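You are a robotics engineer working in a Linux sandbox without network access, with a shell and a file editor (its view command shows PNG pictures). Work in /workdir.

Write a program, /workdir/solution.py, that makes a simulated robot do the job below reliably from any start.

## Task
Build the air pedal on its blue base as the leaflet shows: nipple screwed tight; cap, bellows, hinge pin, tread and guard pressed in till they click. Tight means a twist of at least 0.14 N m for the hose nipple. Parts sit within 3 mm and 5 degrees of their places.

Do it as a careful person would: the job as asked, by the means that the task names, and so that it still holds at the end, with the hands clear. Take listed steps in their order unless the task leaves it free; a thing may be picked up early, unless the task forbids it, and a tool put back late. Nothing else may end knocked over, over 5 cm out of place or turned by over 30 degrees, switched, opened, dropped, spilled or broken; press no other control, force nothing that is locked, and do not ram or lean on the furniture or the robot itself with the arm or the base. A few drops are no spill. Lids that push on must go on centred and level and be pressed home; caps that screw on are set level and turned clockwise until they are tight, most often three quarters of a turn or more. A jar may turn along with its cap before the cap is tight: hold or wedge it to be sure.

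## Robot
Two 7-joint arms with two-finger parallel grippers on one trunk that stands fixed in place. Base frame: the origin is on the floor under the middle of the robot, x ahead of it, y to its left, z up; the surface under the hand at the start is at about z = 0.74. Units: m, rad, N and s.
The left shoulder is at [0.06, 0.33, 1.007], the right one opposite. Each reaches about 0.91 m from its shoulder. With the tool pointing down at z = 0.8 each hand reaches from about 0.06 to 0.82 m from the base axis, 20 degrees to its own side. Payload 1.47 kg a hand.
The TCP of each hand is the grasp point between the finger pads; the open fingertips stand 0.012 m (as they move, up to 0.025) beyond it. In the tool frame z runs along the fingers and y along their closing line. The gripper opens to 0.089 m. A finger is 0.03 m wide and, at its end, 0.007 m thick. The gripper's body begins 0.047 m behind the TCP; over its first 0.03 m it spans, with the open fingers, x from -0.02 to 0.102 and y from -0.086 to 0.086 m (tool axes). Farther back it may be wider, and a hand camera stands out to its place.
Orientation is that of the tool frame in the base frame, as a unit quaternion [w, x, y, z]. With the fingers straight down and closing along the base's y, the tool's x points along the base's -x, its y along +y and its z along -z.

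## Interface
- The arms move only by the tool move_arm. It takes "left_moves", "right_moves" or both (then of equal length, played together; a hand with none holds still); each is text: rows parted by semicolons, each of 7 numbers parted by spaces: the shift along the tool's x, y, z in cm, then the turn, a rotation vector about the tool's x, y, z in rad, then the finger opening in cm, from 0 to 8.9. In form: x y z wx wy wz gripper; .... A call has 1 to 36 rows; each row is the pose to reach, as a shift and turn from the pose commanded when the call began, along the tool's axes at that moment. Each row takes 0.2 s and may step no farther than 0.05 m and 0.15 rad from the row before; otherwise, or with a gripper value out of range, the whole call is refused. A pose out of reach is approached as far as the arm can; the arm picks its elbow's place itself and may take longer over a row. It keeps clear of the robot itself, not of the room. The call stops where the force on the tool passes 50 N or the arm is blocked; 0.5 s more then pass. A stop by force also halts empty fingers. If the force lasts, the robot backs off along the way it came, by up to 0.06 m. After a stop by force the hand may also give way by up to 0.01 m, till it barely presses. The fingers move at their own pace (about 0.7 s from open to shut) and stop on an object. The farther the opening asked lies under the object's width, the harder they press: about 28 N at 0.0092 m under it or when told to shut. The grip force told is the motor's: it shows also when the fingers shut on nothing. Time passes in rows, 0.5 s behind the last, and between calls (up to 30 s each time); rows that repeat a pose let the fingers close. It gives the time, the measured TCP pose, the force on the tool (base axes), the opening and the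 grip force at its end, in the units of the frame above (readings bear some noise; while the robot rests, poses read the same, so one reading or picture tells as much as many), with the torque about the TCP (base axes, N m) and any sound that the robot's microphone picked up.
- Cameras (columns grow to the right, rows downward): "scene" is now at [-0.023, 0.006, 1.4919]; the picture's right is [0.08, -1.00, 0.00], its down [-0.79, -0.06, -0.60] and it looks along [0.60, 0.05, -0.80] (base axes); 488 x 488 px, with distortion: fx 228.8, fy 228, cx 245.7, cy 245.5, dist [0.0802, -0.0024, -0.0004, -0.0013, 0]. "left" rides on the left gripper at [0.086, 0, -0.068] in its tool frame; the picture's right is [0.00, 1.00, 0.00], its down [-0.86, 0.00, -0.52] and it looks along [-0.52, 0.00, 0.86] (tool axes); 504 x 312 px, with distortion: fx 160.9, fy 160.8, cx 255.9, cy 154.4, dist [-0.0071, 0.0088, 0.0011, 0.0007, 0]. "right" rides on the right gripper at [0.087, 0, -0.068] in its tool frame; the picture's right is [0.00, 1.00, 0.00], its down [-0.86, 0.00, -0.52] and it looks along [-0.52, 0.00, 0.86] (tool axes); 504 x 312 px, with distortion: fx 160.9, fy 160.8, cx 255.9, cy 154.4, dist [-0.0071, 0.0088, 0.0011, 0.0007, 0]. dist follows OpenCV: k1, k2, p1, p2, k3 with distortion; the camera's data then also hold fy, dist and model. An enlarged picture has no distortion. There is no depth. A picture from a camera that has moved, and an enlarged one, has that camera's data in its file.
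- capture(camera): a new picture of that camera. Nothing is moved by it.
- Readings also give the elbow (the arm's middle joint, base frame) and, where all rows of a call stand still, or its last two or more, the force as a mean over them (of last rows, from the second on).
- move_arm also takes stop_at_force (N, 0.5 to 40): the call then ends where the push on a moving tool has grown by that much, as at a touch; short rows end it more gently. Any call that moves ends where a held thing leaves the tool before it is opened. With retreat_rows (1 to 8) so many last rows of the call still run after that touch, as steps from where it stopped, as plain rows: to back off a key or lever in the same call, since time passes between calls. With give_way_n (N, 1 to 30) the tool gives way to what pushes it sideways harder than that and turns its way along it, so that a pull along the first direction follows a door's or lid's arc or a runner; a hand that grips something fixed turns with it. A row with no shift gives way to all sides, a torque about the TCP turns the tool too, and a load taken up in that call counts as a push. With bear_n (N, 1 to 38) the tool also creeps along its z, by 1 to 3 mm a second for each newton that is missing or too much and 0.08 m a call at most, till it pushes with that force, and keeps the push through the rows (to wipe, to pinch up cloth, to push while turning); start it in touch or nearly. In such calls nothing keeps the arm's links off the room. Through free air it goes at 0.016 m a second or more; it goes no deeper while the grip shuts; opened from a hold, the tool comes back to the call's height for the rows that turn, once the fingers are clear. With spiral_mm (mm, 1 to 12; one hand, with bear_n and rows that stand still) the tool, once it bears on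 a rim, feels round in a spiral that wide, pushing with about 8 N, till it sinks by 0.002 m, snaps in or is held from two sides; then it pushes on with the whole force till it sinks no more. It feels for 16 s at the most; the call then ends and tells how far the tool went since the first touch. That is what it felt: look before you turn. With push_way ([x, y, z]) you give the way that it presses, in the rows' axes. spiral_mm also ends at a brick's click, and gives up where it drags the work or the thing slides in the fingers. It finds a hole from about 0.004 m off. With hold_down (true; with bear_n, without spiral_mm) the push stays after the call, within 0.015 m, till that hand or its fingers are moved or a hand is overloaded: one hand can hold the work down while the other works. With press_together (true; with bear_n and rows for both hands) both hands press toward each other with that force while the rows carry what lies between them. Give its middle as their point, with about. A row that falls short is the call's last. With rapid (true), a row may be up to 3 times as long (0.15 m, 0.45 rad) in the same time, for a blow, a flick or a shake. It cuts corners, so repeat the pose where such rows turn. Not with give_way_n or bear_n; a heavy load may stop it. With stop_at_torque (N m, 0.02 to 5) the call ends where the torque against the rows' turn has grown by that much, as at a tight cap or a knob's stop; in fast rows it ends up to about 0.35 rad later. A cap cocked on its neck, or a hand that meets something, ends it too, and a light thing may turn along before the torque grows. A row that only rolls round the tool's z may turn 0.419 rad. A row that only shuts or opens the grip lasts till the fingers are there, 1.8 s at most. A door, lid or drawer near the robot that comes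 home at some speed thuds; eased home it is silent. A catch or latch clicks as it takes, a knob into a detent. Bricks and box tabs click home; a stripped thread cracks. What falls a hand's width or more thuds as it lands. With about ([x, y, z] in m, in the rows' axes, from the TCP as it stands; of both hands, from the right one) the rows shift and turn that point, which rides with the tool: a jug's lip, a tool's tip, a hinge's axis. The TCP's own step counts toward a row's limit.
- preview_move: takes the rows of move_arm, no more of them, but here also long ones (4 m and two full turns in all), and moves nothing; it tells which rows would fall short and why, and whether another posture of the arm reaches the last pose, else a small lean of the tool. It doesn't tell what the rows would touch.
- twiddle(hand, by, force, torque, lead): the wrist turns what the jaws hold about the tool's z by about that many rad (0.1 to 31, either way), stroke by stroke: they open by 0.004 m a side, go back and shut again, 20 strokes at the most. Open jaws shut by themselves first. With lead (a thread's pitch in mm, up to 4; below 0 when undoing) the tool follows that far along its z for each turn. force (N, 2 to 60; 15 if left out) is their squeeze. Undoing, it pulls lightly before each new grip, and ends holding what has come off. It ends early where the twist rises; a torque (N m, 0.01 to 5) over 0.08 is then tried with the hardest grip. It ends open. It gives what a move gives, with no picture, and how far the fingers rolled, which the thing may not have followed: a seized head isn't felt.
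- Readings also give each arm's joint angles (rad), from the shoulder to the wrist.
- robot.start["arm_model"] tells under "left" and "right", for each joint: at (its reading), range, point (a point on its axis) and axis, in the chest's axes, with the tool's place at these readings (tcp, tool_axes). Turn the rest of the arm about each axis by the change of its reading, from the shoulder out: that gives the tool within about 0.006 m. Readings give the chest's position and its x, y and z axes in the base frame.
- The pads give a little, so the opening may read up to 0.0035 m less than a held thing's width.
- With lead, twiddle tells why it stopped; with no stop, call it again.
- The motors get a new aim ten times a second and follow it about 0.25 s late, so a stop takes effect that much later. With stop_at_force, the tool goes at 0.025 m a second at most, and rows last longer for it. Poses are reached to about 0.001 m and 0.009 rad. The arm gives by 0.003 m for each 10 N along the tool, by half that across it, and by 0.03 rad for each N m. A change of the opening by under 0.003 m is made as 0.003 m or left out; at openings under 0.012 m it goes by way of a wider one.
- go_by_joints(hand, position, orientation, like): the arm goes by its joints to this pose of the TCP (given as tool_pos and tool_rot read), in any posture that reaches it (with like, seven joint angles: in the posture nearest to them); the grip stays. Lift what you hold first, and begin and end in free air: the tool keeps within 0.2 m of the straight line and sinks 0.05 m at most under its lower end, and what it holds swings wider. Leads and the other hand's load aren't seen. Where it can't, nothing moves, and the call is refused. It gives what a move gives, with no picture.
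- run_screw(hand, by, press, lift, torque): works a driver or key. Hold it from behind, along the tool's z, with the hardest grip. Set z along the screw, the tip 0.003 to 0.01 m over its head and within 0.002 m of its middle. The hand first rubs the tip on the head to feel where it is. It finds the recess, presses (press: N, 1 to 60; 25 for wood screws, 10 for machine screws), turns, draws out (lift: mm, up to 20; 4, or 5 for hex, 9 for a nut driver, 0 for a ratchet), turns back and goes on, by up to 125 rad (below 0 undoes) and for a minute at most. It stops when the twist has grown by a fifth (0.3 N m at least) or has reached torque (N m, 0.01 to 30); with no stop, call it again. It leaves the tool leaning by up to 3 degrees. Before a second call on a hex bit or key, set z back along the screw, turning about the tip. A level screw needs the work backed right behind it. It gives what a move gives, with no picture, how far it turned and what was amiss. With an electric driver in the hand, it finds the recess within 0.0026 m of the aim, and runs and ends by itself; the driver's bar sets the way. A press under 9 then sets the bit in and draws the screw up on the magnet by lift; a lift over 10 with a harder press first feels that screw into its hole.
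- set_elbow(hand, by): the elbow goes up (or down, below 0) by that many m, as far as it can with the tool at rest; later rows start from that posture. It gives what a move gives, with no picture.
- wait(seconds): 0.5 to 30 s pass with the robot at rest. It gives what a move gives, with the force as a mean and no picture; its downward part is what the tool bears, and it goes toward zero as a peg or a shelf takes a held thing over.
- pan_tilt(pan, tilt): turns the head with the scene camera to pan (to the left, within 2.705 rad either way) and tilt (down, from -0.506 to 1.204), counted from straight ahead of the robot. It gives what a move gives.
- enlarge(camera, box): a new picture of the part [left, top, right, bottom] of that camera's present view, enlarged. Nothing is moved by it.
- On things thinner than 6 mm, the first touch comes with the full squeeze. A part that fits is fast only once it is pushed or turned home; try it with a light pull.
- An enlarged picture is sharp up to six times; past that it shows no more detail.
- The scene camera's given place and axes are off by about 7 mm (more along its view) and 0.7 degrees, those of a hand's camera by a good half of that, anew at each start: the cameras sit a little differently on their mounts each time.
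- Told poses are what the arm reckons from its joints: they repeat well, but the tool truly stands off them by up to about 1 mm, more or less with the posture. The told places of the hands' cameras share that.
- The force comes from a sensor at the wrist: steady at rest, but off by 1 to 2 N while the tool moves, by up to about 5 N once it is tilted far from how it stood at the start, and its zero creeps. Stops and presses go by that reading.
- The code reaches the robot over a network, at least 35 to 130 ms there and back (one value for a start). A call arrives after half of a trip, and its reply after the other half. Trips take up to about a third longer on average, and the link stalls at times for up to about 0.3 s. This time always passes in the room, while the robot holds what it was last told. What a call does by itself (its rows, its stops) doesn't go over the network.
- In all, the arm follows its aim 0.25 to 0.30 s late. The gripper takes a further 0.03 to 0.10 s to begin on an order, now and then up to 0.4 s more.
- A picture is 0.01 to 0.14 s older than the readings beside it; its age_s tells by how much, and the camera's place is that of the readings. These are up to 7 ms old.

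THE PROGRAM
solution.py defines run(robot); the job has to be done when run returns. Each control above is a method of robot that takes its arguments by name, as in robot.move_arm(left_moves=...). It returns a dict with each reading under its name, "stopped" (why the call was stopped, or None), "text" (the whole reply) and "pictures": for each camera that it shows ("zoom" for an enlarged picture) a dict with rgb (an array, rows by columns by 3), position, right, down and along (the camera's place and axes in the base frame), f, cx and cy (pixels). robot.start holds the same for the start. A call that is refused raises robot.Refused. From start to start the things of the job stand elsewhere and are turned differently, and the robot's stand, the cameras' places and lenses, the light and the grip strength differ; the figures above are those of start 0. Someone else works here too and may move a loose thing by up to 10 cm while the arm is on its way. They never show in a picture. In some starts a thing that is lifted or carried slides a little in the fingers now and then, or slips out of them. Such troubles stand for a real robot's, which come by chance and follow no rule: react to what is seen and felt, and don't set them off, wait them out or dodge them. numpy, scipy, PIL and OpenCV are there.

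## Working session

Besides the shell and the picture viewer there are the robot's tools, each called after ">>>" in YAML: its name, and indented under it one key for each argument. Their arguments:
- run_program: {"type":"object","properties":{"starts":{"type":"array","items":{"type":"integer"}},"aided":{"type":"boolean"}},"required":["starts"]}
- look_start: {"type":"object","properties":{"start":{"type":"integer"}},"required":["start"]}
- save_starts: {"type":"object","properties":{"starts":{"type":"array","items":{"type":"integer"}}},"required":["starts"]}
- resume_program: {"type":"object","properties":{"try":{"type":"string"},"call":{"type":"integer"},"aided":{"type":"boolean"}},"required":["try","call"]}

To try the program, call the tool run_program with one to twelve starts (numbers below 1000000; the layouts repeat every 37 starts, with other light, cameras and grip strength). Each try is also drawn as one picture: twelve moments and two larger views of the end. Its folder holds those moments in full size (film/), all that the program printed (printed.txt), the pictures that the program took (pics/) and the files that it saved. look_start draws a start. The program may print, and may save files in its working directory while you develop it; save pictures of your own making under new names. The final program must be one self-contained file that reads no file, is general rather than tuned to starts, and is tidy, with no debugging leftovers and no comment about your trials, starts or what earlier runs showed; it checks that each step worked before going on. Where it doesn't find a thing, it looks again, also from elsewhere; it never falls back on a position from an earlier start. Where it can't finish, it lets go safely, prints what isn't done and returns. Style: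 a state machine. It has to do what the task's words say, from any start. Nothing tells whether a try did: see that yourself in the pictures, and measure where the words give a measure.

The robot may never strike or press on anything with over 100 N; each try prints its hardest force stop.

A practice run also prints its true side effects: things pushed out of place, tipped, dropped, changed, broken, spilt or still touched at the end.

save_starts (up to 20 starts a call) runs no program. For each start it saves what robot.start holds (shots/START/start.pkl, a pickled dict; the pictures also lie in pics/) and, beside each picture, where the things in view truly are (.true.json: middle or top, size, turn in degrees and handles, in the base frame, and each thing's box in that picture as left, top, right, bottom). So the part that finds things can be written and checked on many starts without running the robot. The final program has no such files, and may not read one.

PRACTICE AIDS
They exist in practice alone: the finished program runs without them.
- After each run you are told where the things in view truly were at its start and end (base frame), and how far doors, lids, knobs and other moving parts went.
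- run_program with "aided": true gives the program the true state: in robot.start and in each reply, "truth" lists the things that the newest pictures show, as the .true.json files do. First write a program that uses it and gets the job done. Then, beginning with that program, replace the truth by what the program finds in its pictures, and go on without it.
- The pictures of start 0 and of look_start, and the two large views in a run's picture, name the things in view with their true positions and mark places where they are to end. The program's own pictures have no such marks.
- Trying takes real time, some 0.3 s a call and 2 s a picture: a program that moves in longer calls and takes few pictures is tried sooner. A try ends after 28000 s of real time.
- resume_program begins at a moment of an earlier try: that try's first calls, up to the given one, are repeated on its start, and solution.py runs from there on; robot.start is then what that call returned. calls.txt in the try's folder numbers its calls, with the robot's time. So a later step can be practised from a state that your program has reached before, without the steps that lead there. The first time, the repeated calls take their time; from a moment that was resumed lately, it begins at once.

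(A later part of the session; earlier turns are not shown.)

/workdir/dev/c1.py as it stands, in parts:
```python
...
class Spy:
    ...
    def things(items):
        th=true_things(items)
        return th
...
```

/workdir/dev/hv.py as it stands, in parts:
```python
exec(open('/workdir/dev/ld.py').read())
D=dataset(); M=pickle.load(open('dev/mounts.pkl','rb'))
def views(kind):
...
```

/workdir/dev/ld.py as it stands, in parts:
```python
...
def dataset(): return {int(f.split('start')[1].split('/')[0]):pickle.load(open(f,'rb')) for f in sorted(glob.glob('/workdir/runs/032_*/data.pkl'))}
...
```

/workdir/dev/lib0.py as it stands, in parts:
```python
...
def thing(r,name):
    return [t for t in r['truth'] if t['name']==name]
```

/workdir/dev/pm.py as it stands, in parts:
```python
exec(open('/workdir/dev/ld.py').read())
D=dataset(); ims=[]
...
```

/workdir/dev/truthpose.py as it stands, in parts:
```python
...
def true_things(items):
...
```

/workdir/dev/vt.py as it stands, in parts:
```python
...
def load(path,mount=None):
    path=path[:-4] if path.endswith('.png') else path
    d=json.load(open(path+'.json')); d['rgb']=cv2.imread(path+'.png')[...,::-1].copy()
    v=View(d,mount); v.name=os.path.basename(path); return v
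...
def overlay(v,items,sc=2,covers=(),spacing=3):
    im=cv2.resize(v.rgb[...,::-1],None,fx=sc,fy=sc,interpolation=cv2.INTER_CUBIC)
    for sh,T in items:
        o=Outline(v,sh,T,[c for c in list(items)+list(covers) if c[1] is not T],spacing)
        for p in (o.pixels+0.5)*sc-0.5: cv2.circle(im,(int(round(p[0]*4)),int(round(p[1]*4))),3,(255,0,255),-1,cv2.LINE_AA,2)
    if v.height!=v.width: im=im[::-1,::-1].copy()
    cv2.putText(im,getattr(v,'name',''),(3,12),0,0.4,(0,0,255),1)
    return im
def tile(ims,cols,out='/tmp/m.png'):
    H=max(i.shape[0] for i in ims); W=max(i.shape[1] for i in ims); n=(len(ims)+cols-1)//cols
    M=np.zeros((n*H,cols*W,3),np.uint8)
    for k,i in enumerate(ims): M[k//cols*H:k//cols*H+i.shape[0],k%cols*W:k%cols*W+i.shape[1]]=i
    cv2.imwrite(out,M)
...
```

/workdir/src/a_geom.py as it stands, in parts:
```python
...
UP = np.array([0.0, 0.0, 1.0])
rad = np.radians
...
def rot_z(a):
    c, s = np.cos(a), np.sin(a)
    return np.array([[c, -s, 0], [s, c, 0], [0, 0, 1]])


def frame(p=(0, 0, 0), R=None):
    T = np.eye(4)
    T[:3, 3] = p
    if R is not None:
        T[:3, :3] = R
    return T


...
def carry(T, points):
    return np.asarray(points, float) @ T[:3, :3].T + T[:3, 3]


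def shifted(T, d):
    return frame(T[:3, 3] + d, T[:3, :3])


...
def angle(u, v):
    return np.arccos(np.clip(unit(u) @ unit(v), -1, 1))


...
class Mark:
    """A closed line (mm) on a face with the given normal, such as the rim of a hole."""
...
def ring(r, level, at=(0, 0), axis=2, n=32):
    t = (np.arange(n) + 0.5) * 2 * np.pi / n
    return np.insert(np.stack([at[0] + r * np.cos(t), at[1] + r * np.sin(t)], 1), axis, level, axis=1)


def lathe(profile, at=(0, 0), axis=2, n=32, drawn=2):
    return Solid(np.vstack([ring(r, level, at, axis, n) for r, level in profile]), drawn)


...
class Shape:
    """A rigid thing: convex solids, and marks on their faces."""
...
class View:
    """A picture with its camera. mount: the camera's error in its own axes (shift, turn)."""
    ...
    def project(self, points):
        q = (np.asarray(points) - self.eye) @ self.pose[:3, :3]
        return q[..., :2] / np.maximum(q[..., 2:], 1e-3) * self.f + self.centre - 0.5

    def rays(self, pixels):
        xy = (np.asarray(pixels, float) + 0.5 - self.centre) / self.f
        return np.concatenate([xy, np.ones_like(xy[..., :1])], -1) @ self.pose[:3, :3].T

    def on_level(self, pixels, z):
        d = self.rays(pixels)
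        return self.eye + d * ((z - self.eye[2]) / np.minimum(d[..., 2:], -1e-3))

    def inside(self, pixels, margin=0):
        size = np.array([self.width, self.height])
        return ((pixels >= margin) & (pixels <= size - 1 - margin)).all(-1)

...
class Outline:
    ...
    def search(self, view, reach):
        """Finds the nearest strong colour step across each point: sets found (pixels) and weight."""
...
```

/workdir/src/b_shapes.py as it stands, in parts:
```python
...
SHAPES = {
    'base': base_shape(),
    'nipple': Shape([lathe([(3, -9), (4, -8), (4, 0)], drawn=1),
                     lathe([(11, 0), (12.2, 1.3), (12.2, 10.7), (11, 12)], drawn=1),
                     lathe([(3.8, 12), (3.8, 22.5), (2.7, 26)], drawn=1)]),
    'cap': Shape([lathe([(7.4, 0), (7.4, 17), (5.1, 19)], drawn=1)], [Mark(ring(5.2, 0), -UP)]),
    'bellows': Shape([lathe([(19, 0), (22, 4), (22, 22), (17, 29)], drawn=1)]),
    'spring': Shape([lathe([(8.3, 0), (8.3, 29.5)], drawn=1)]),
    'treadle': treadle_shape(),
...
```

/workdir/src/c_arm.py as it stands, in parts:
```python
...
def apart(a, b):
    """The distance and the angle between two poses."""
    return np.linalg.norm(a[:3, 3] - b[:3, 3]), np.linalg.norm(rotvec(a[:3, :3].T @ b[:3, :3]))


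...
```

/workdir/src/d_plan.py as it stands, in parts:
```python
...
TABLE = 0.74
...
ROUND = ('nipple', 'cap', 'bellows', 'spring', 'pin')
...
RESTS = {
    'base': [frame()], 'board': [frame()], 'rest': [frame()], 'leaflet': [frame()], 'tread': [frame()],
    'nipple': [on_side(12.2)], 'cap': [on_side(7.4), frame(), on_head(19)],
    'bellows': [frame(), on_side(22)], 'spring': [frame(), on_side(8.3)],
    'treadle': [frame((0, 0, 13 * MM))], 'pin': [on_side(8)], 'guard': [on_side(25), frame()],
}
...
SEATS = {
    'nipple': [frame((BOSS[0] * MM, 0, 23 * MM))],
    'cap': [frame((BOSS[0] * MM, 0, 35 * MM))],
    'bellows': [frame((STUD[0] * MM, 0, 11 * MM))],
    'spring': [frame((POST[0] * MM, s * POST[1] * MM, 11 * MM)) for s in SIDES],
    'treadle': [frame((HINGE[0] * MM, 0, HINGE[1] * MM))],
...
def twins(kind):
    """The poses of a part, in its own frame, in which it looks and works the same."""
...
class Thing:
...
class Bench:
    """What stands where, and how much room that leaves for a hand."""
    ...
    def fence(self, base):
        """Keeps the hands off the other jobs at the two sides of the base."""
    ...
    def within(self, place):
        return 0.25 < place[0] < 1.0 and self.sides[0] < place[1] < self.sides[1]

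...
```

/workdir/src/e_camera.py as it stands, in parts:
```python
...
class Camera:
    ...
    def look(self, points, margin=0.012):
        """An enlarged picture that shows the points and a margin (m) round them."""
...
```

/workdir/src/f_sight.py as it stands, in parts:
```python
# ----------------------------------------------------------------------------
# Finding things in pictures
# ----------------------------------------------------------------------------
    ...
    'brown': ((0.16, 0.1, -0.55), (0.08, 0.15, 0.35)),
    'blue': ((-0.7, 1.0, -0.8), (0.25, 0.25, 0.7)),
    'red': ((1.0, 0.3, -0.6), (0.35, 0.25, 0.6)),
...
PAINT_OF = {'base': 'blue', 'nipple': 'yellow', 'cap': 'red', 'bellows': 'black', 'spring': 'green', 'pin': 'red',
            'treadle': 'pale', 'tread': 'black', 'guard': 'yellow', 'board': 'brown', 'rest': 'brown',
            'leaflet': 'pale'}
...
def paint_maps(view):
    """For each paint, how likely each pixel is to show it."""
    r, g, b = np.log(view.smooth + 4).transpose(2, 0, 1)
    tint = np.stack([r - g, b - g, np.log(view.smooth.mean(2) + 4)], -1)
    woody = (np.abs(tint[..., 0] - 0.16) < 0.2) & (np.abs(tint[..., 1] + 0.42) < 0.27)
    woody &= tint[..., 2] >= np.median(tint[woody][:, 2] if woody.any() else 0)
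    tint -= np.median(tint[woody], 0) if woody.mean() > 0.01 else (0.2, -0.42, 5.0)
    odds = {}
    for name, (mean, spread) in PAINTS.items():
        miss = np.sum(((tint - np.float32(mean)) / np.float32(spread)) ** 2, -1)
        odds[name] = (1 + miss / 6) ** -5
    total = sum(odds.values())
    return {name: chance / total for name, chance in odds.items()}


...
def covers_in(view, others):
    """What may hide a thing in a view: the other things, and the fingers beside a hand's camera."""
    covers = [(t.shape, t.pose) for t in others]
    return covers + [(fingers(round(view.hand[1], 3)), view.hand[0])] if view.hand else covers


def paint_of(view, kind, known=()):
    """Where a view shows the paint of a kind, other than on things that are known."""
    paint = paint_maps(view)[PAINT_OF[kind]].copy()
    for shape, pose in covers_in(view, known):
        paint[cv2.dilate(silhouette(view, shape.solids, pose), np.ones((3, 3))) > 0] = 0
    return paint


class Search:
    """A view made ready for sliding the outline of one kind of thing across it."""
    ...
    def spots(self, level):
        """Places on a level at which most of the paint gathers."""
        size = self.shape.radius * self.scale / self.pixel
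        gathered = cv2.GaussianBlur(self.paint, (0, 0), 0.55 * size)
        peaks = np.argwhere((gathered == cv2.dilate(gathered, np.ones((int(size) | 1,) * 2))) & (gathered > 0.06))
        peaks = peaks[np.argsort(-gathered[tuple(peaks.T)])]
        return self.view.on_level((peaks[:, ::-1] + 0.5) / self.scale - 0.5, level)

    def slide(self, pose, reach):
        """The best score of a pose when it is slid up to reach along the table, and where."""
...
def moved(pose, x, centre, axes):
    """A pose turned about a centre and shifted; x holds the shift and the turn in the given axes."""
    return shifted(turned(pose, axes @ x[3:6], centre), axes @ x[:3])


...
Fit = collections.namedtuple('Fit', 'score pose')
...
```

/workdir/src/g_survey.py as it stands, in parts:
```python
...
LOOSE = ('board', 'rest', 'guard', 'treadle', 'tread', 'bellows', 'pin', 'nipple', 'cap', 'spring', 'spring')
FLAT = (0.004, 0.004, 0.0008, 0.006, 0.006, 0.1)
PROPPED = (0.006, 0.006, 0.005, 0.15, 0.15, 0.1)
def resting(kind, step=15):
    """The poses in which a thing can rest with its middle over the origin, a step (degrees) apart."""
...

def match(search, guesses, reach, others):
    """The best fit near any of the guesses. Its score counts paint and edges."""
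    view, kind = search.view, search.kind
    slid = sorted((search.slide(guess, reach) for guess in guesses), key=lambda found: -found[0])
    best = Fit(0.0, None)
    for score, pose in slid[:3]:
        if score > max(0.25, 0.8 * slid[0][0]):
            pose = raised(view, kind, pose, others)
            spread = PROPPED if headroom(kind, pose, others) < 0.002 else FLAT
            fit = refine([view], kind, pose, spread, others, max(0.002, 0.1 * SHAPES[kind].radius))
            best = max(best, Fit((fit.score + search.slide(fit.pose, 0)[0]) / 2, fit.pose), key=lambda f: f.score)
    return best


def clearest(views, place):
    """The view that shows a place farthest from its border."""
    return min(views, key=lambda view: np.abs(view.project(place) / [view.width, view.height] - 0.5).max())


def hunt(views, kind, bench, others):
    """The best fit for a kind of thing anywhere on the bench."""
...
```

View /tmp/m.png

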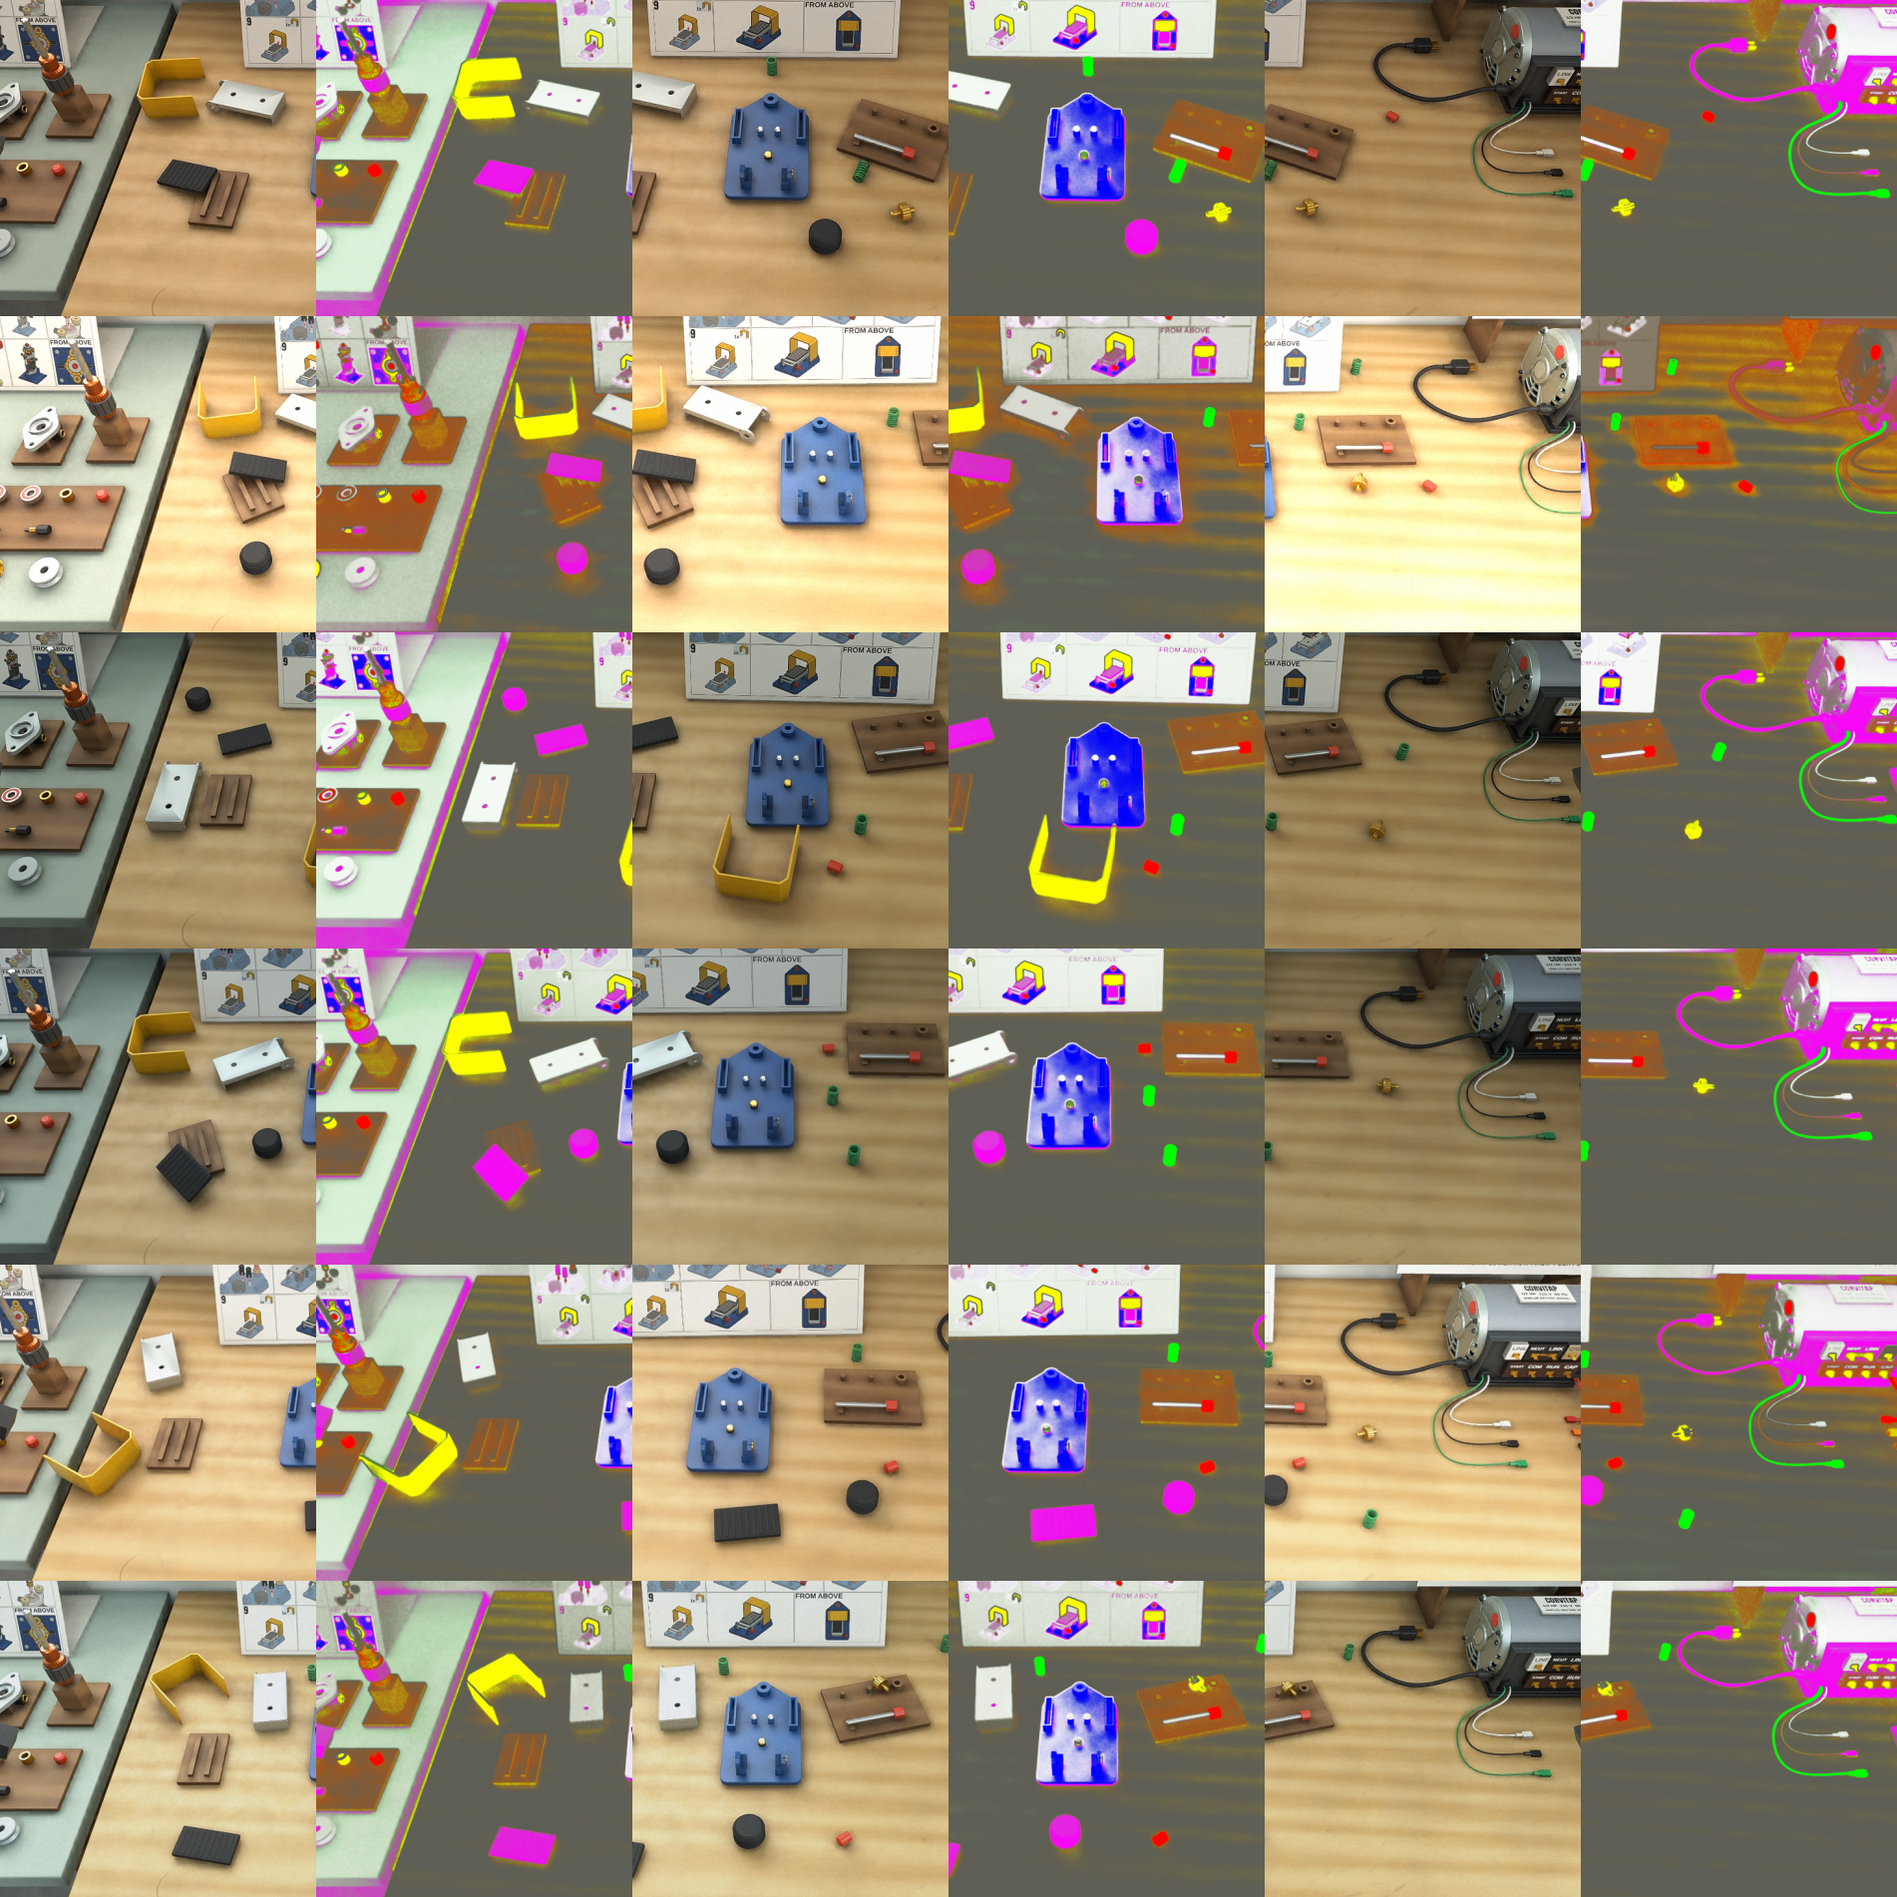

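```bash
cd /workdir; python3 - <<'E'
p='src/f_sight.py'; s=open(p).read()
s=s.replace("'blue': ((-0.7, 1.0, -0.8), (0.25, 0.25, 0.7)),","'blue': ((-0.62, 0.92, -0.7), (0.25, 0.22, 0.7)),")
s=s.replace("""    woody &= tint[..., 2] >= np.median(tint[woody][:, 2] if woody.any() else 0)
""","""    woody &= view.smooth[..., 0] < 252
    woody &= tint[..., 2] >= np.median(tint[woody][:, 2] if woody.any() else 0)
""")
s=s.replace("""    for shape, pose in covers_in(view, known):
""","""    alike = [t for t in known if t.kind == 'leaflet' or PAINT_OF[t.kind] == PAINT_OF[kind]]
    for shape, pose in covers_in(view, alike):
""")
open(p,'w').write(s)
p='src/b_shapes.py'; s=open(p).read()
s=s.replace("""    'cap': Shape([lathe([(7.4, 0), (7.4, 17), (5.1, 19)], drawn=1)], [Mark(ring(5.2, 0), -UP)]),""","""    'cap': Shape([lathe([(7.4, 0), (7.4, 17), (4.5, 18.8)], drawn=1)], [Mark(ring(5.2, 0), -UP)]),""")
s=s.replace("""    'spring': Shape([lathe([(8.3, 0), (8.3, 29.5)], drawn=1)]),""","""    'spring': Shape([lathe([(8.3, 0), (8.3, 29.5)], drawn=1)], [Mark(ring(5.7, 0), -UP), Mark(ring(5.7, 29.5), UP)]),""")
open(p,'w').write(s)
p='src/g_survey.py'; s=open(p).read()
s=s[:s.index("def clearest")]+'''def hunt(view, kind, bench, others, count=3):
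    """Fits for a kind of thing anywhere in a view, the best first."""
    poses, fits = resting(kind), []
    level = TABLE + carry(poses[0], SHAPES[kind].middle)[2]
    centre = view.on_level((view.width / 2, view.height / 2), level)
    reach = SHAPES[kind].radius * (1.1 if kind in ('pin', 'guard') else 0.6)
    for spot in [s for s in Search(view, kind, centre, others).spots(level) if bench.within(s)][:count]:
        guesses = [shifted(pose, (*spot[:2], TABLE)) for pose in poses]
        fits.append(match(Search(view, kind, spot, others), guesses, reach, others))
    return sorted((fit for fit in fits if fit.score > 0), key=lambda fit: -fit.score)


class Survey:
    """Finds the things with the scene camera, and notices when they have been moved."""

    def __init__(self, camera, bench):
        self.camera, self.bench = camera, bench

    def wide(self):
        return self.camera.look([(x, y, TABLE) for x in (0.33, 1.0) for y in self.bench.sides], 0)

    def closely(self, kind, pose):
        return self.camera.look(carry(pose, SHAPES[kind].corners), 0.025)

    def find(self, view, kind, others):
        """Looks closely at the likely places in a view, till one shows the thing."""
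        for rough in hunt(view, kind, self.bench, others):
            close = self.closely(kind, rough.pose)
            middle = carry(rough.pose, SHAPES[kind].middle)
            guesses = [shifted(pose, (*middle[:2], TABLE)) for pose in resting(kind)]
            fit = match(Search(close, kind, middle, others), guesses, 0.012 + 0.2 * SHAPES[kind].radius, others)
            self.log.append((kind, round(rough.score, 2), round(fit.score, 2)))
            if fit.score > SURE[kind]:
                return fit.pose
        return None

    def leaflet(self, view, base):
        guesses = [frame(base.pose[:3, 3] + (0.17, -0.03, 0), rot_z(yaw)) for yaw in rad([-4, 0, 4])]
        return match(Search(view, 'leaflet', guesses[0][:3, 3]), guesses, 0.16, ())
'''
s=s.replace("FLAT = (","SURE = dict.fromkeys(PAINT_OF, 0.6) | {'board': 0.5, 'rest': 0.35}\nFLAT = (")
s=s.replace("""def match(search""","""def usual(kind, pose):
    \"\"\"Whether a thing rests the way that it mostly does.\"\"\"
    return abs(pose[2, 2] - RESTS[kind][0][2, 2]) < 0.5


def match(search""")
s=s.replace("""    for score, pose in slid[:3]:
        if score""","""    for score, pose in slid[:3] + [found for found in slid[3:] if usual(kind, found[1])][:1]:
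        if score""")
s=s.replace("""            best = max(best, Fit((fit.score + search.slide(fit.pose, 0)[0]) / 2, fit.pose), key=lambda f: f.score)
""","""            score = (fit.score + search.slide(fit.pose, 0)[0]) / 2 - 0.03 * (not usual(kind, pose))
            best = max(best, Fit(score, fit.pose), key=lambda f: f.score)
""")
open(p,'w').write(s)
E
cat > dev/sv.py <<'E'
exec(open('/workdir/dev/ld.py').read())
D=dataset(); M=pickle.load(open('dev/mounts.pkl','rb')); ims=[]
class FakeCam(Camera):
    def __init__(s,d,mount):
        s.tiles=[View(l['data']) for l in d['log'][:3]]; w=dict(d['log'][0]['data']); w.update(f=228.8,cx=245,cy=245); s.whole=View(w); s.arm=None; s.mount=mount; s.name='scene'; s.robot=s; s.w=w
    def enlarge(s,camera,box):
        k=488/(box[2]-box[0]); w=dict(s.w); w.update(f=228.8*k,cx=(245-box[0])*k,cy=(245-box[1])*k); v=View(w)
        g=np.stack(np.meshgrid(np.arange(488),np.arange(488)),-1); P=v.eye+v.rays(g); out=np.zeros((488,488,3),np.uint8)+120
        c=v.eye+v.rays([244,244])
        for t in sorted(s.tiles,key=lambda t:-np.abs(t.project(c)-244).max()):
            p=t.project(P).astype(np.float32); m=t.inside(p); im=cv2.remap(cv2.GaussianBlur(t.rgb,(0,0),max(0.01,0.4*t.f/v.f)),p[...,0],p[...,1],cv2.INTER_LINEAR); out[m]=im[m]
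        w['rgb']=out; return {'pictures':{'zoom':w}}
for s in map(int,sys.argv[1:] or D):
    d=D[s]; items=d['items']+[t for l in d['log'] for t in (l['truth'] or [])]; T=true_things(d['items'])+true_things(items)
    b=Bench(); t0=time.time(); o=''; sv=Survey(FakeCam(d,M[s]['scene']),b); sv.log=[]
    L=[t for t in items if t['name']=='leaflet'][0]; R=rot_z(rad(L['yaw']+90)); LT=frame(np.array([*L['centre'][:2],TABLE])-R@[0.095,0,0],R)
    w=sv.wide()
    for kind in ('base',)+LOOSE:
        n=len(sv.log); p=sv.find(w,kind,b.things); o+=' '+kind[:4]+kind[6:7]+''.join(' %.2f/%.2f'%l[1:] for l in sv.log[n:])
        if p is None: o+=' NONE'; continue
        t=Thing(kind,p); b.things.append(t)
        if kind=='base':
            b.fence(t); f=sv.leaflet(w,t); b.things.append(Thing('leaflet',f.pose if f.score else LT)); o+=' leaf %.2f(%.0f)'%(f.score,apart(b.things[-1].pose,LT)[0]*1000); w=sv.wide()
        c=min([q for q in T if q.kind==kind],key=lambda q:np.linalg.norm(q.middle-t.middle))
        e=np.linalg.norm(c.middle-t.middle)*1000; a=min(np.degrees(apart(c.pose@tw,t.pose)[1]) for tw in (twins(kind) if kind in SEATS else twins('tread')))
        if kind in ROUND: a=np.degrees(angle(c.pose[:3,2],t.pose[:3,2])); a=min(a,180-a) if kind=='spring' else a
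        o+=('(%.0fmm %.0f°)'%(e,a) if e>4.5 or a>8 else '')
    print(s,'%.0fs'%(time.time()-t0),o,flush=True)
    ims+=[overlay(w,[(t.shape,t.pose) for t in b.things],2,spacing=2)[150:850]]
tile(ims[:6],2)
E
python3 dev/sv.py
```

```text
3701 20s  base 0.78/0.83 leaf 0.49(5) boar 0.81/0.81 rest 0.62/0.56 guar 1.00/1.02 treae 0.85/0.85 trea 0.95/0.89(16mm 4°) bells 1.22/1.25 pin 1.06/0.81(6mm 9°) nipp 0.79/0.85 cap 1.03/1.14 spri 1.02/0.98(0mm 89°) spri 1.01/1.13
3702 18s  base 0.78/0.84 leaf 0.42(5) boar 0.79/0.84 rest 0.46/0.53 guar 1.00/0.97 treae 1.05/0.95 trea 0.95/0.85(15mm 3°) bells 1.21/1.20 pin 1.01/0.85(4mm 15°) nipp 0.78/0.81 cap 1.02/1.18 spri 1.13/1.17 spri 1.12/1.15
3707 18s  base 0.81/0.88 leaf 0.48(3) boar 0.77/0.80 rest 0.55/0.60 guar 0.84/0.95 treae 0.91/0.91 trea 0.82/0.74(12mm 16°) bells 1.16/1.20 pin 0.86/0.82(4mm 10°) nipp 0.64/0.82 cap 0.93/1.11 spri 1.10/1.15 spri 1.06/1.08
3709 19s  base 0.81/0.86 leaf 0.50(3) boar 0.79/0.84 rest 0.70/0.83 guar 0.92/1.00 treae 0.94/0.88 trea 1.02/1.11 bells 1.20/1.19 pin 0.98/0.78(7mm 9°) nipp 0.86/0.90 cap 0.97/1.14 spri 1.14/1.22 spri 1.11/1.15
3710 15s  base 0.83/0.87 leaf 0.41(7) boar 0.85/0.86 rest 0.71/0.65 guar 0.95/1.04 treae 0.37/0.39 NONE trea 0.96/0.80(9mm 6°) bells 1.20/1.18 pin 1.01/0.91(1mm 9°) nipp 0.64/0.72 cap 1.06/1.15(2mm 177°) spri 1.14/1.20 spri 1.13/1.15
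3712 16s  base 0.80/0.82 leaf 0.45(6) boar 0.81/0.80 rest 0.44/0.30 0.38/0.43 guar 0.94/0.96 treae 0.92/0.89 trea 1.05/1.02(13mm 3°) bells 1.23/1.25 pin 1.01/0.82 nipp 0.86/0.90 cap 0.98/1.08 spri 1.14/1.17 spri 1.13/1.14
3717 16s  base 0.74/0.78 leaf 0.50(9) boar 0.78/0.76 rest 0.41/0.39 guar 0.98/1.00 treae 0.90/0.89 trea 0.99/0.91 bells 1.16/1.18 pin 1.04/0.89 nipp 0.67/0.76 cap 0.95/1.10 spri 1.13/1.17 spri 1.12/1.12
3721 15s  base 0.82/0.87 leaf 0.54(4) boar 0.85/0.86 rest 0.75/0.81 guar 0.90/0.92 treae 1.09/1.04 trea 1.10/1.11 bells 1.22/1.25 pin 0.79/0.77 nipp 0.80/0.87 cap 1.04/1.15 spri 1.14/1.14 spri 1.09/1.10
3723 15s  base 0.79/0.84 leaf 0.51(8) boar 0.85/0.77 rest 0.48/0.44 guar 0.95/1.01 treae 0.91/0.91 trea 0.84/0.83(3mm 11°) bells 1.23/1.26 pin 0.98/0.74 nipp 0.85/0.89 cap 0.98/1.14 spri 1.14/1.18 spri 1.13/1.20
3728 19s  base 0.66/0.61 leaf 0.44(3) boar 0.82/0.73(8mm 1°) rest 0.78/0.72(5mm 0°) guar 0.83/0.79(10mm 1°) treae 0.51/0.44 NONE trea 1.11/0.85(7mm 5°) bells 1.18/0.94(8mm 0°) pin 1.00/0.87(10mm 1°) nipp 0.63/0.63(13mm 1°) cap 1.00/0.96(10mm 8°) spri 1.11/1.07(15mm 0°) spri 1.02/1.04(8mm 0°)
3733 17s  base 0.71/0.75 leaf 0.49(5) boar 0.78/0.83 rest 0.73/0.90 guar 0.90/0.96 treae 0.98/0.88 trea 1.14/1.04 bells 1.22/1.23 pin 0.99/0.92 nipp 0.60/0.56 0.41/0.26 NONE cap 1.09/1.16 spri 1.07/1.09 spri 1.06/1.11
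3736 15s  base 0.81/0.85 leaf 0.49(1) boar 0.75/0.80 rest 0.60/0.66 guar 0.96/0.95 treae 0.96/0.92 trea 0.89/0.95(9mm 10°) bells 1.17/1.16 pin 1.02/0.88 nipp 0.83/0.87 cap 0.98/1.12 spri 1.13/1.19 spri 1.05/1.13
```

```bash
cd /workdir; grep -l twiddle dev/*.py; grep -c twiddle runs/0{0,1,2}*/calls.txt | grep -v ':0'; cat dev/e6.py; echo ----; head -60 runs/020_start0/printed.txt | cut -c1-260; echo; cat dev/x8.py dev/x9.py | cut -c1-330
```

```text
def run(robot):
    t0=time.time()
    b=Bot(robot); h='left'
    b.go('right',[0.3,-0.4,1.05],tool(0))
    def settle(h): b.send(h,[[0,0,0,0,0,0,b.grip[h]]]*2)
    def lk(P,yaw,el,dist,hf):
        look(b,h,P,yaw,el,dist,[]); settle(h); b.zoomat(h,P,hf)
    look(b,h,[0.594,0,0.755],30,60,0.25,[70,70,70,70])
    T=[0.663,0.154,0.753]
    lk(T,90,80,0.2,65); lk(T,90,30,0.3,42); lk(T,30,40,0.25,50)
    b.go(h,[0.6,0.15,0.9],tool(120)); lk(T,200,60,0.2,65); lk(T,270,75,0.2,65)
    lk([0.729,0.003,0.755],320,35,0.22,42)
    b.go(h,[0.45,0.1,0.95],tool(200)); b.go(h,[0.45,0.1,0.95],tool(90))
    lk([0.54,0.235,0.748],90,80,0.2,60)
    b.go(h,[0.45,0.15,0.95],tool(0))
    print('real',time.time()-t0,b.last['t'])
    # right hand looks at pin and board
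    h='right'
    lk([0.51,-0.241,0.757],0,85,0.2,70); lk([0.51,-0.241,0.757],-50,25,0.22,42); lk([0.53,-0.235,0.757],-140,35,0.25,60)
    # gripper from the side and the front
    b.go('right',[0.42,-0.25,0.92],tool(-180))
    b.go('left',[0.42,0.10,0.90],tool(0))
    b.go('right',[0.42,-0.12,0.93],tool(-270,45)); settle('right')
    def shot():
        b.zoomat('right',[0.42,0.1,0.91],45); b.zoomat('right',[0.42,0.1,0.99],130); print('POSE',b.last['left_tool_pos'],b.last['left_tool_rot'],b.last['left_opening'],b.last['left_joint angles'])
    b.setgrip('left',0); settle('left'); shot()
    b.go('left',[0.42,0.10,0.90],tool(90)); settle('left'); shot()
    b.setgrip('left',4); settle('left'); shot()
    b.setgrip('left',8.9); settle('left'); shot()
    b.go('left',[0.35,0.35,1.0],tool(90))
    b.go('right',[0.42,-0.2,0.93],tool(-180))
    print(b.last['right_joint angles'],b.last['t'])
    q=list(b.last['right_joint angles']); p=b.last['right_tool_pos']; o=b.last['right_tool_rot']
    for d in (0.0,0.3,-0.6):
        like=list(q); like[0]+=d; like[2]-=d
        r=b.upd(robot.go_by_joints(hand='right',position=p,orientation=o,like=like)); print(like,r['right_joint angles'],r['right_tool_pos'],r['t'],extra(r))
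    r=b.upd(robot.go_by_joints(hand='right',position=[0.6,-0.1,0.9],orientation=[0,0,1,0])); print(r['right_joint angles'],r['right_tool_pos'],r['t'],extra(r))
    print('real',time.time()-t0,b.last['t'])
----
down l: pos [ 0.6682 -0.0009  0.7958] err [-0.  0.  0.] F [-0.3  0.3  0.2] M [-0.05 -0.02 -0.01] open 0.0359  | 
  M -0.03 -0.05 yaw 50.0 [-0.2 -0.5  2.5] t: 50.4 
  M 0.02 -0.04 yaw 50.2 [-0.2  1.1  0. ] t: 56.0 
  M 0.01 -0.01 yaw 50.3 [-1.7  1.9  0.3] t: 61.6 
  M 0.01 -0.01 yaw 50.2 [-0.8  2.1  0.7] t: 67.2 
  M 0.02 0.0 yaw 50.5 [2.  1.1 0.5] t: 72.9 
  M 0.02 -0.01 yaw 50.3 [-3.1  4.5  1.5] t: 78.7 
  M -0.02 0.01 yaw 50.2 [0.1 2.1 0.3] t: 84.8 
  M 0.01 -0.01 yaw 50.1 [-3.4  3.5  3.2] t: 90.6 
  M 0.02 -0.01 yaw 50.2 [-1.   3.1  1. ] t: 97.0 
  M 0.0 -0.08 yaw 117.1 [ 4.3 -2.   0. ] t: 102.3 stopped in row 5 (left hand): the torque grew by the amount asked; the commanded pose is now the measured one
  TRUE nipple [0.673, 0.003, 0.772] yaw 131.0 tilt 0 [0.754, 0.789]
  TRUE base [0.594, 0.002, 0.763] yaw -89.0 tilt 0 [0.74, 0.787]
still [-0.04 -0.18 -0.12]
still [-0.02 -0.17 -0.09]
2.5 yaw 116.3 [-0.05 -0.25  0.08] [ 5.  -4.7  0.4] 
5.0 yaw 113.8 [-0.09 -0.15  0.12] [ 6.2 -4.2  0.3] 
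7.5 yaw 111.1 [-0.02 -0.12  0.16] [ 6.8 -4.7  0.3] 
10.0 yaw 109.0 [-0.12 -0.19  0.14] [ 3.4 -3.1  0.2] 
12.5 yaw 106.4 [-0.11 -0.22  0.17] [ 3.8 -3.8  0.3] 
15.0 yaw 104.0 [-0.05 -0.15  0.2 ] [ 3.6 -3.5  0.1] 
17.5 yaw 101.5 [-0.06 -0.19  0.15] [ 3.8 -3.4  0.6] 
20.0 yaw 99.1 [-0.07 -0.22  0.22] [ 3.2 -3.6  0.4] 
22.5 yaw 96.6 [-0.08 -0.16  0.22] [ 3.7 -3.8  0.5] 
25.0 yaw 94.1 [-0.03  0.03  0.32] [ 2.5 -3.2  0.4] 
27.5 yaw 91.5 [-0.07  0.04  0.24] [ 4.4 -4.   0.3] 
30.0 yaw 89.2 [ 0.04 -0.08  0.3 ] [ 0.7 -3.   1.6] 
open [-0.01  0.01 -0.02]
  TRUE nipple [0.672, 0.005, 0.772] yaw 111.0 tilt 0 [0.754, 0.789]
  TRUE base [0.593, 0.003, 0.763] yaw -89.0 tilt 0 [0.74, 0.787]

def run(robot):
    s=Lab(robot); b=s.bench; s.L.asked=0.0; s.R.asked=0.028; L,R=s.L,s.R; arm=L; other=R
    b.things=[Thing('base',frame((0.594,0.007,TABLE),rot_z(rad(0.2)))),Thing('bellows',frame((0.565,0.007,0.751)))]
    s.see(); B=s.base.pose; seat=B@SEATS['guard'][0]; R.grip(WIDEST)
    s.robot.enlarge(camera='scene',box=[215,185,297,267])
    try: s.lookat(other,carry(seat,[0,0,0.03]),70,20,0.27,84)
    except Setback as e: print(e)
    push(s,arm,-UP,5,0.0015,22); s.zoom(other,carry(seat,[0,0,0.03]),84,['guard'])
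    arm.grip(0.016); arm.line(backed(arm.aim,0.05),dwell=1); s.zoom(other,carry(seat,[0,0,0.03]),84,['guard'])
    T=presser(carry(seat,[0,0,0.103]),-45); b.travel(arm,shifted(T,0.02*UP)); arm.line(T,0.012,dwell=1)
    push(s,arm,-UP,38,0.002,30); s.zoom(other,carry(seat,[0,0,0.03]),84,['guard']); arm.line(shifted(T,0.03*UP),dwell=1); s.zoom(other,carry(seat,[0,0,0.03]),84,['guard','base'])
    s.see(); b.park(other); b.park(arm); s.robot.enlarge(camera='scene',box=[215,185,297,267])
def run(robot):
    s=Lab(robot); b=s.bench; s.L.asked=0.016; s.R.asked=WIDEST; L,R=s.L,s.R; arm=L; other=R
    seat=frame((0.62,0.007,0.751)); b.things=[Thing('base',frame((0.594,0.007,TABLE),rot_z(rad(0.2)))),Thing('guard',seat)]
    arm.line(backed(arm.aim,0.04)); arm.line(shifted(arm.aim,0.05*UP))
    T=presser(carry(seat,[0,0,0.103]),-45); b.travel(arm,shifted(T,0.03*UP)); arm.line(T,0.012,dwell=1)
    push(s,arm,-UP,38,0.002,30); s.zoom(other,carry(seat,[0,0,0.03]),84,['guard']); arm.line(shifted(T,0.03*UP),dwell=1); s.zoom(other,carry(seat,[0,0,0.03]),84,['guard','base'])
    b.park(other); b.park(arm); s.robot.enlarge(camera='scene',box=[215,185,297,267])
```

```bash
cd /workdir; grep -h -o '^[a-z]* [lr]: pos.*err \[[^]]*\]' runs/02[2-9]_*/printed.txt | sed 's/pos.*err//' | tr '\n' ';' | cut -c1-1800; echo; grep -h '^push\|^curve' runs/02[2-9]_*/printed.txt runs/03[01]_*/printed.txt | cut -c1-520; grep -h -o 'stopped[^|]*' runs/0*/printed.txt | sed 's/[0-9.]\+/N/g' | sort | uniq -c | sort -rn | cut -c1-300 | head; cat dev/x7.py | cut -c1-300
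```

```text
down l:  [ 0.7 -0.6 -0.1];grip l:  [-0.6  0.6  0.1];lift l:  [0.  0.2 0.1];down l:  [ 0.  -0.1 -0.2];grip l:  [-0.2 -0.3  0.2];lift l:  [-0.6  0.2  0.2];down l:  [ 0.4  0.2 -0.4];grip l:  [-0.1  0.1  0.1];lift l:  [0.  0.3 0.2];down l:  [ 0.2 -0.1 -0.3];grip l:  [ 0.   0.  -0.4];lift l:  [-0.3 -0.3  0.2];down l:  [-0.5  0.2 -0.3];grip l:  [-0.3  0.   0.4];lift l:  [-0.3  0.1 -0.2];down l:  [ 0.3 -0.2 -0.5];grip l:  [-0.4 -0.5  0.4];lift l:  [ 0.3  0.2 -0.3];down l:  [-0.2  0.2  0.4];grip l:  [-0.1  0.3  0.3];lift l:  [-0.5  0.3  0.1];down l:  [0.2 0.1 0.5];grip l:  [-0.2  0.3  0.2];lift l:  [-0.1  0.9  0. ];down r:  [-0.   0.4  0.1];grip r:  [-0.2  0.4 -0.1];lift r:  [-0.2  0.1  0.4];down r:  [ 0.5 -0.1 -0.3];grip r:  [ 0.2 -0.1  0.1];lift r:  [-0.4 -0.2  0. ];brace l:  [-0.2 -0.2  0.3];in r:  [ 0.  -2.7 -0.4];down l:  [-0.2  0.1  0.4];grip l:  [-0.4  0.2  0.5];lift l:  [0.1 0.  0.8];down l:  [ 0.6 -0.3  0.4];grip l:  [0.5 0.2 0.3];lift l:  [-0.2 -0.4  0.7];

curve 1.4:0.0(0) 2.4:-0.2(0) 3.6:-0.1(0) 4.8:-0.1(0) 5.6:-0.5(0) 6.1:-0.1(0) 7.2:0.1(0) 8.4:0.3(0) 9.3:0.0(0) 10.5:-0.1(0) 11.2:0.3(0) 11.6:-0.2(0) 13.5:0.0(0)
curve 1.3:0.1(0) 2.3:0.5(0) 3.3:0.1(0) 4.2:0.1(0) 5.4:0.1(0) 6.5:0.1(0) 7.3:0.3(0) 8.5:0.2(0) 9.5:0.3(0) 10.4:0.3(0) 10.6:1.3(0) 10.6:2.5(0) 10.7:4.0(1) 10.7:5.2(1) 10.7:6.3(2) 10.8:7.2(2) 10.8:8.4(1) 11.9:10.1(3)heard: snap 12.0:10.9(5) 12.0:11.3(4) 12.0:12.9(5) 12.0:14.0(5) 12.1:15.4(7) 12.1:16.4(6)
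curve 0.9:-0.3(0) 2.2:0.2(0) 3.3:0.1(0) 4.2:0.1(0) 4.2:0.2(1) 4.4:2.0(0) 7.2:-0.2(2) 7.5:1.1(2) 8.7:0.8(2) 8.8:1.8(2) 8.9:4.0(1) 9.2:6.1(1)
curve 2.3:0.0(0) 4.2:0.1(0) 6.5:0.1(0) 7.8:-0.1(0) 9.9:0.2(0) 12.0:0.3(0) 13.3:0.0(0) 15.7:0.3(0) 16.2:2.7(1) 16.2:4.7(1)
curve 2.4:0.0(0) 4.6:-0.4(0) 6.5:-0.4(0) 7.4:-0.1(0) 9.3:-0.2(0) 11.7:-0.1(0) 14.1:0.0(0) 16.1:-0.1(0) 16.6:2.5(0) 16.5:4.7(2)
curve 2.0:0.3(0) 4.1:0.3(0) 4.8:1.2(1) 7.7:0.1(1) 9.5:0.9(1) 12.5:0.0(0) 13.3:0.4(1) 15.3:1.0(1) 17.3:1.0(1) 17.5:3.5(0) 17.8:6.8(1)
push 2.2:0.3(1) 4.1:0.5(1) 6.4:0.4(0) 8.2:0.5(1) 9.8:0.7(1) 12.1:0.6(1) 14.1:0.7(0) 15.4:1.1(0) 18.2:0.5(0) 19.6:0.5(0) 22.0:0.7(0) 24.3:0.4(0) 25.4:0.1(0) 27.6:0.1(0) 29.7:0.3(0) 31.8:0.5(1) 33.9:0.4(0) 35.9:0.1(1) 38.2:0.0(0) 39.6:0.0(0) 41.8:0.3(1) 44.0:0.7(1) 46.4:0.5(0) 47.4:0.2(0) 49.6:0.1(0) 51.8:0.0(0) 53.8:-0.2(0) 56.0:0.1(0) 57.8:0.0(1) 60.2:0.2(0) 61.9:0.4(0) 64.1:0.5(1) 65.8:0.3(0) 67.9:0.4(0) 69.9:0.4(1) 72.0:0.2(0) 74.1:0.1(0) 75.7:1.3(1) 77.4:2.5(0) 78.1:4.2(1) 79.2:5.8(2) aim moved [-0.9 82.  -0.1] 
push 0.0:7.7(1) 0.1:11.0(4) 0.1:12.3(3) 0.5:14.2(3) 1.3:13.7(1) 1.7:15.1(3) 2.6:16.2(4) 3.4:17.3(3) 3.9:17.5(3) 5.3:18.4(2) 5.5:18.9(2) 6.6:20.5(3) 6.9:21.8(3) 8.0:22.6(2) 9.0:23.3(2) 9.8:25.0(4) 10.0:24.9(1) 11.4:25.6(2)heard: snap aim moved [-5.8 26.9  3.9] q [ 0.33   0.478  0.223  1.957 -0.113  0.728  2.187]
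push 1.2:0.2(0) 2.2:0.1(0) 3.1:-0.2(0) 3.1:0.1(0) 4.4:0.4(0) 5.6:0.2(0) 6.9:0.1(0) 8.1:0.2(0) 8.0:0.1(0) 9.1:0.0(0) 10.7:0.3(0) 11.5:0.3(1) 12.8:0.0(1) 13.5:2.8(0) 13.5:4.6(1) 13.6:6.4(2) aim moved [  0.4  -0.2 -16. ] q [ 0.557  0.649  0.003  1.6   -0.003  0.892  0.56 ]
push 2.0:0.0(0) 3.3:0.2(0) 5.3:0.5(0) 5.6:2.8(0) 5.7:5.1(2) 5.8:7.8(2) 5.9:10.6(3) 6.0:13.5(4) 6.0:15.8(5) 6.1:18.9(6) 6.2:20.9(6) 7.0:21.8(4)heard: snap aim moved [ -3.3   2.5 -24. ] q [ 0.553  0.623  0.005  1.614 -0.005  0.892  0.56 ]
push 1.3:0.0(0) 2.5:0.0(0) 4.2:-0.1(0) 5.4:0.3(0) 6.8:0.1(0) 8.6:0.0(0) 10.0:-0.1(0) 11.3:0.2(1) 12.0:2.0(1) 13.3:3.4(2) 13.4:4.8(3) 18.3:-0.5(1) 19.0:0.2(1) 20.4:0.0(0) 20.9:2.4(1) 21.1:4.6(1) 21.3:7.7(3) aim moved [ -1.1  -0.2 -25.5] q [ 0.852  0.59  -0.213  1.864 -1.367  0.368  1.946]
push 1.0:-0.1(0) 3.2:0.1(0) 4.5:0.0(0) 4.7:2.9(0) 4.8:5.2(1) 5.1:8.4(3) 5.1:9.1(2) 5.2:11.5(3) 5.2:13.6(2) 5.3:16.4(3) 5.3:18.4(2) 5.4:21.0(3) 6.3:22.8(6)heard: snap aim moved [ -2.4   1.4 -26. ] q [ 0.539  0.693 -0.024  1.339  0.017  1.1    2.868]
      4 stopped in row N (right hand): the force on the tool changed by as much as was asked; the commanded pose now lies on the row's line, as far along as the tool got
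      3 stopped in row N (right hand): the force on the tool changed by as much as was asked; the commanded pose now lies on the row's line, as far along as the tool got stops so far: N, the hardest at N N 
      3 stopped in row N (left hand): the force on the tool changed by as much as was asked; the commanded pose now lies on the row's line, as far along as the tool got
      2 stopped in row N (right hand): the force on the tool passed its limit at N N (the readings are from after the stop); the commanded pose is now the measured one stops so far: N, the hardest at N N 
      2 stopped in row N (right hand): the force on the tool passed its limit at N N (the readings are from after the stop); the commanded pose is now the measured one
      2 stopped in row N (right hand): the force on the tool changed by as much as was asked; the commanded pose now lies on the row's line, as far along as the tool got stopped in row N (right hand): the force on the tool changed by as much as was asked; the commanded pose now lies on the row's lin
      2 stopped in row N (left hand): the torque grew by the amount asked; the commanded pose is now the measured one
      2 stopped in row N (left hand): the force on the tool changed by as much as was asked; the commanded pose now lies on the row's line, as far along as the tool got 
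      1 stopped': None, 'text': 'every row is in reach', 'every row is in reach': '', 'truth': [{'name': 'return spring', 'centre': [N, N, N], 'size': [N, N, N], 'yaw': -N, 'tilt': N, 'foot_top_z': [N, N]}, {'name': 'return spring', 'centre': [N, -N, N], 'size': [N, N, N], 'yaw': -N, 'tilt': N, 'foo
      1 stopped', 'text', 't', 'left_tool_pos', 'left_tool_rot', 'left_contact_force', 'left_ft_torque', 'left_opening', 'left_grasp_force', 'left_joint angles', 'left_elbow', 'right_tool_pos', 'right_tool_rot', 'right_contact_force', 'right_ft_torque', 'right_opening', 'right_grasp_force', 'right_j
def run(robot):
    s=Lab(robot); b=s.bench; s.L.asked=0.011; s.R.asked=0.028; L,R=s.L,s.R
    b.things=[Thing('base',frame((0.594,0.007,TABLE),rot_z(rad(0.2)))),Thing('bellows',frame((0.565,0.007,0.751)))]
    s.see(); B=s.base.pose; seat=B@SEATS['tread'][0]
    arm,t,w,place=fetch(s,'tread',shifted(seat,0.003*UP)); place=shifted(place,-0.003*UP); s.zoom(arm,carry(arm.pose,[0,0,0.018]),140,['tread'])
    other=s.arms[arm is s.L]
    b.travel(arm,shifted(place,0.06*UP)); arm.line(shifted(place,0.014*UP),dwell=2); s.zoom(arm,carry(seat,[0,0,0.01]),130,['tread'])
    try: s.lookat(other,carry(seat,[0,0,0.015]),90 if other is R else -90,8,0.27,50)
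    except Setback as e: print(e)
    push(s,arm,-UP,6,0.001,22); s.zoom(arm,carry(seat,[0,0,0.01]),130,['tread','treadle']); s.zoom(other,carry(seat,[0,0,0.01]),50)
    arm.grip(w+0.014); arm.load=None; arm.line(backed(arm.aim,0.04),dwell=1); s.zoom(arm,carry(seat,[0,0,0.01]),130,['tread','treadle']); s.zoom(other,carry(seat,[0,0,0.01]),50)
    arm.grip(0.012); T=frame(carry(seat,[0,0,0.02])-arm.aim[:3,:3]@[0,0,0.025],arm.aim[:3,:3]); arm.line(T,dwell=1)
    push(s,arm,-UP,36,0.002,30); s.zoom(other,carry(seat,[0,0,0.01]),50,['tread','treadle']); arm.line(shifted(T,0.03*UP),dwell=1); s.zoom(other,carry(seat,[0,0,0.01]),50,['tread','treadle'])
    b.park(other); b.park(arm); s.see()
    seat=B@SEATS['guard'][0]
    arm,t,w,place=fetch(s,'guard',seat,rise=0.06*UP); s.zoom(arm,carry(arm.pose,[0,0,0.018]),240,['guard'])
    b.travel(arm,shifted(place,0.08*UP)); arm.line(shifted(place,0.022*UP),dwell=2); s.zoom(arm,carry(seat,[0,0,0.02]),160,['guard'])
```

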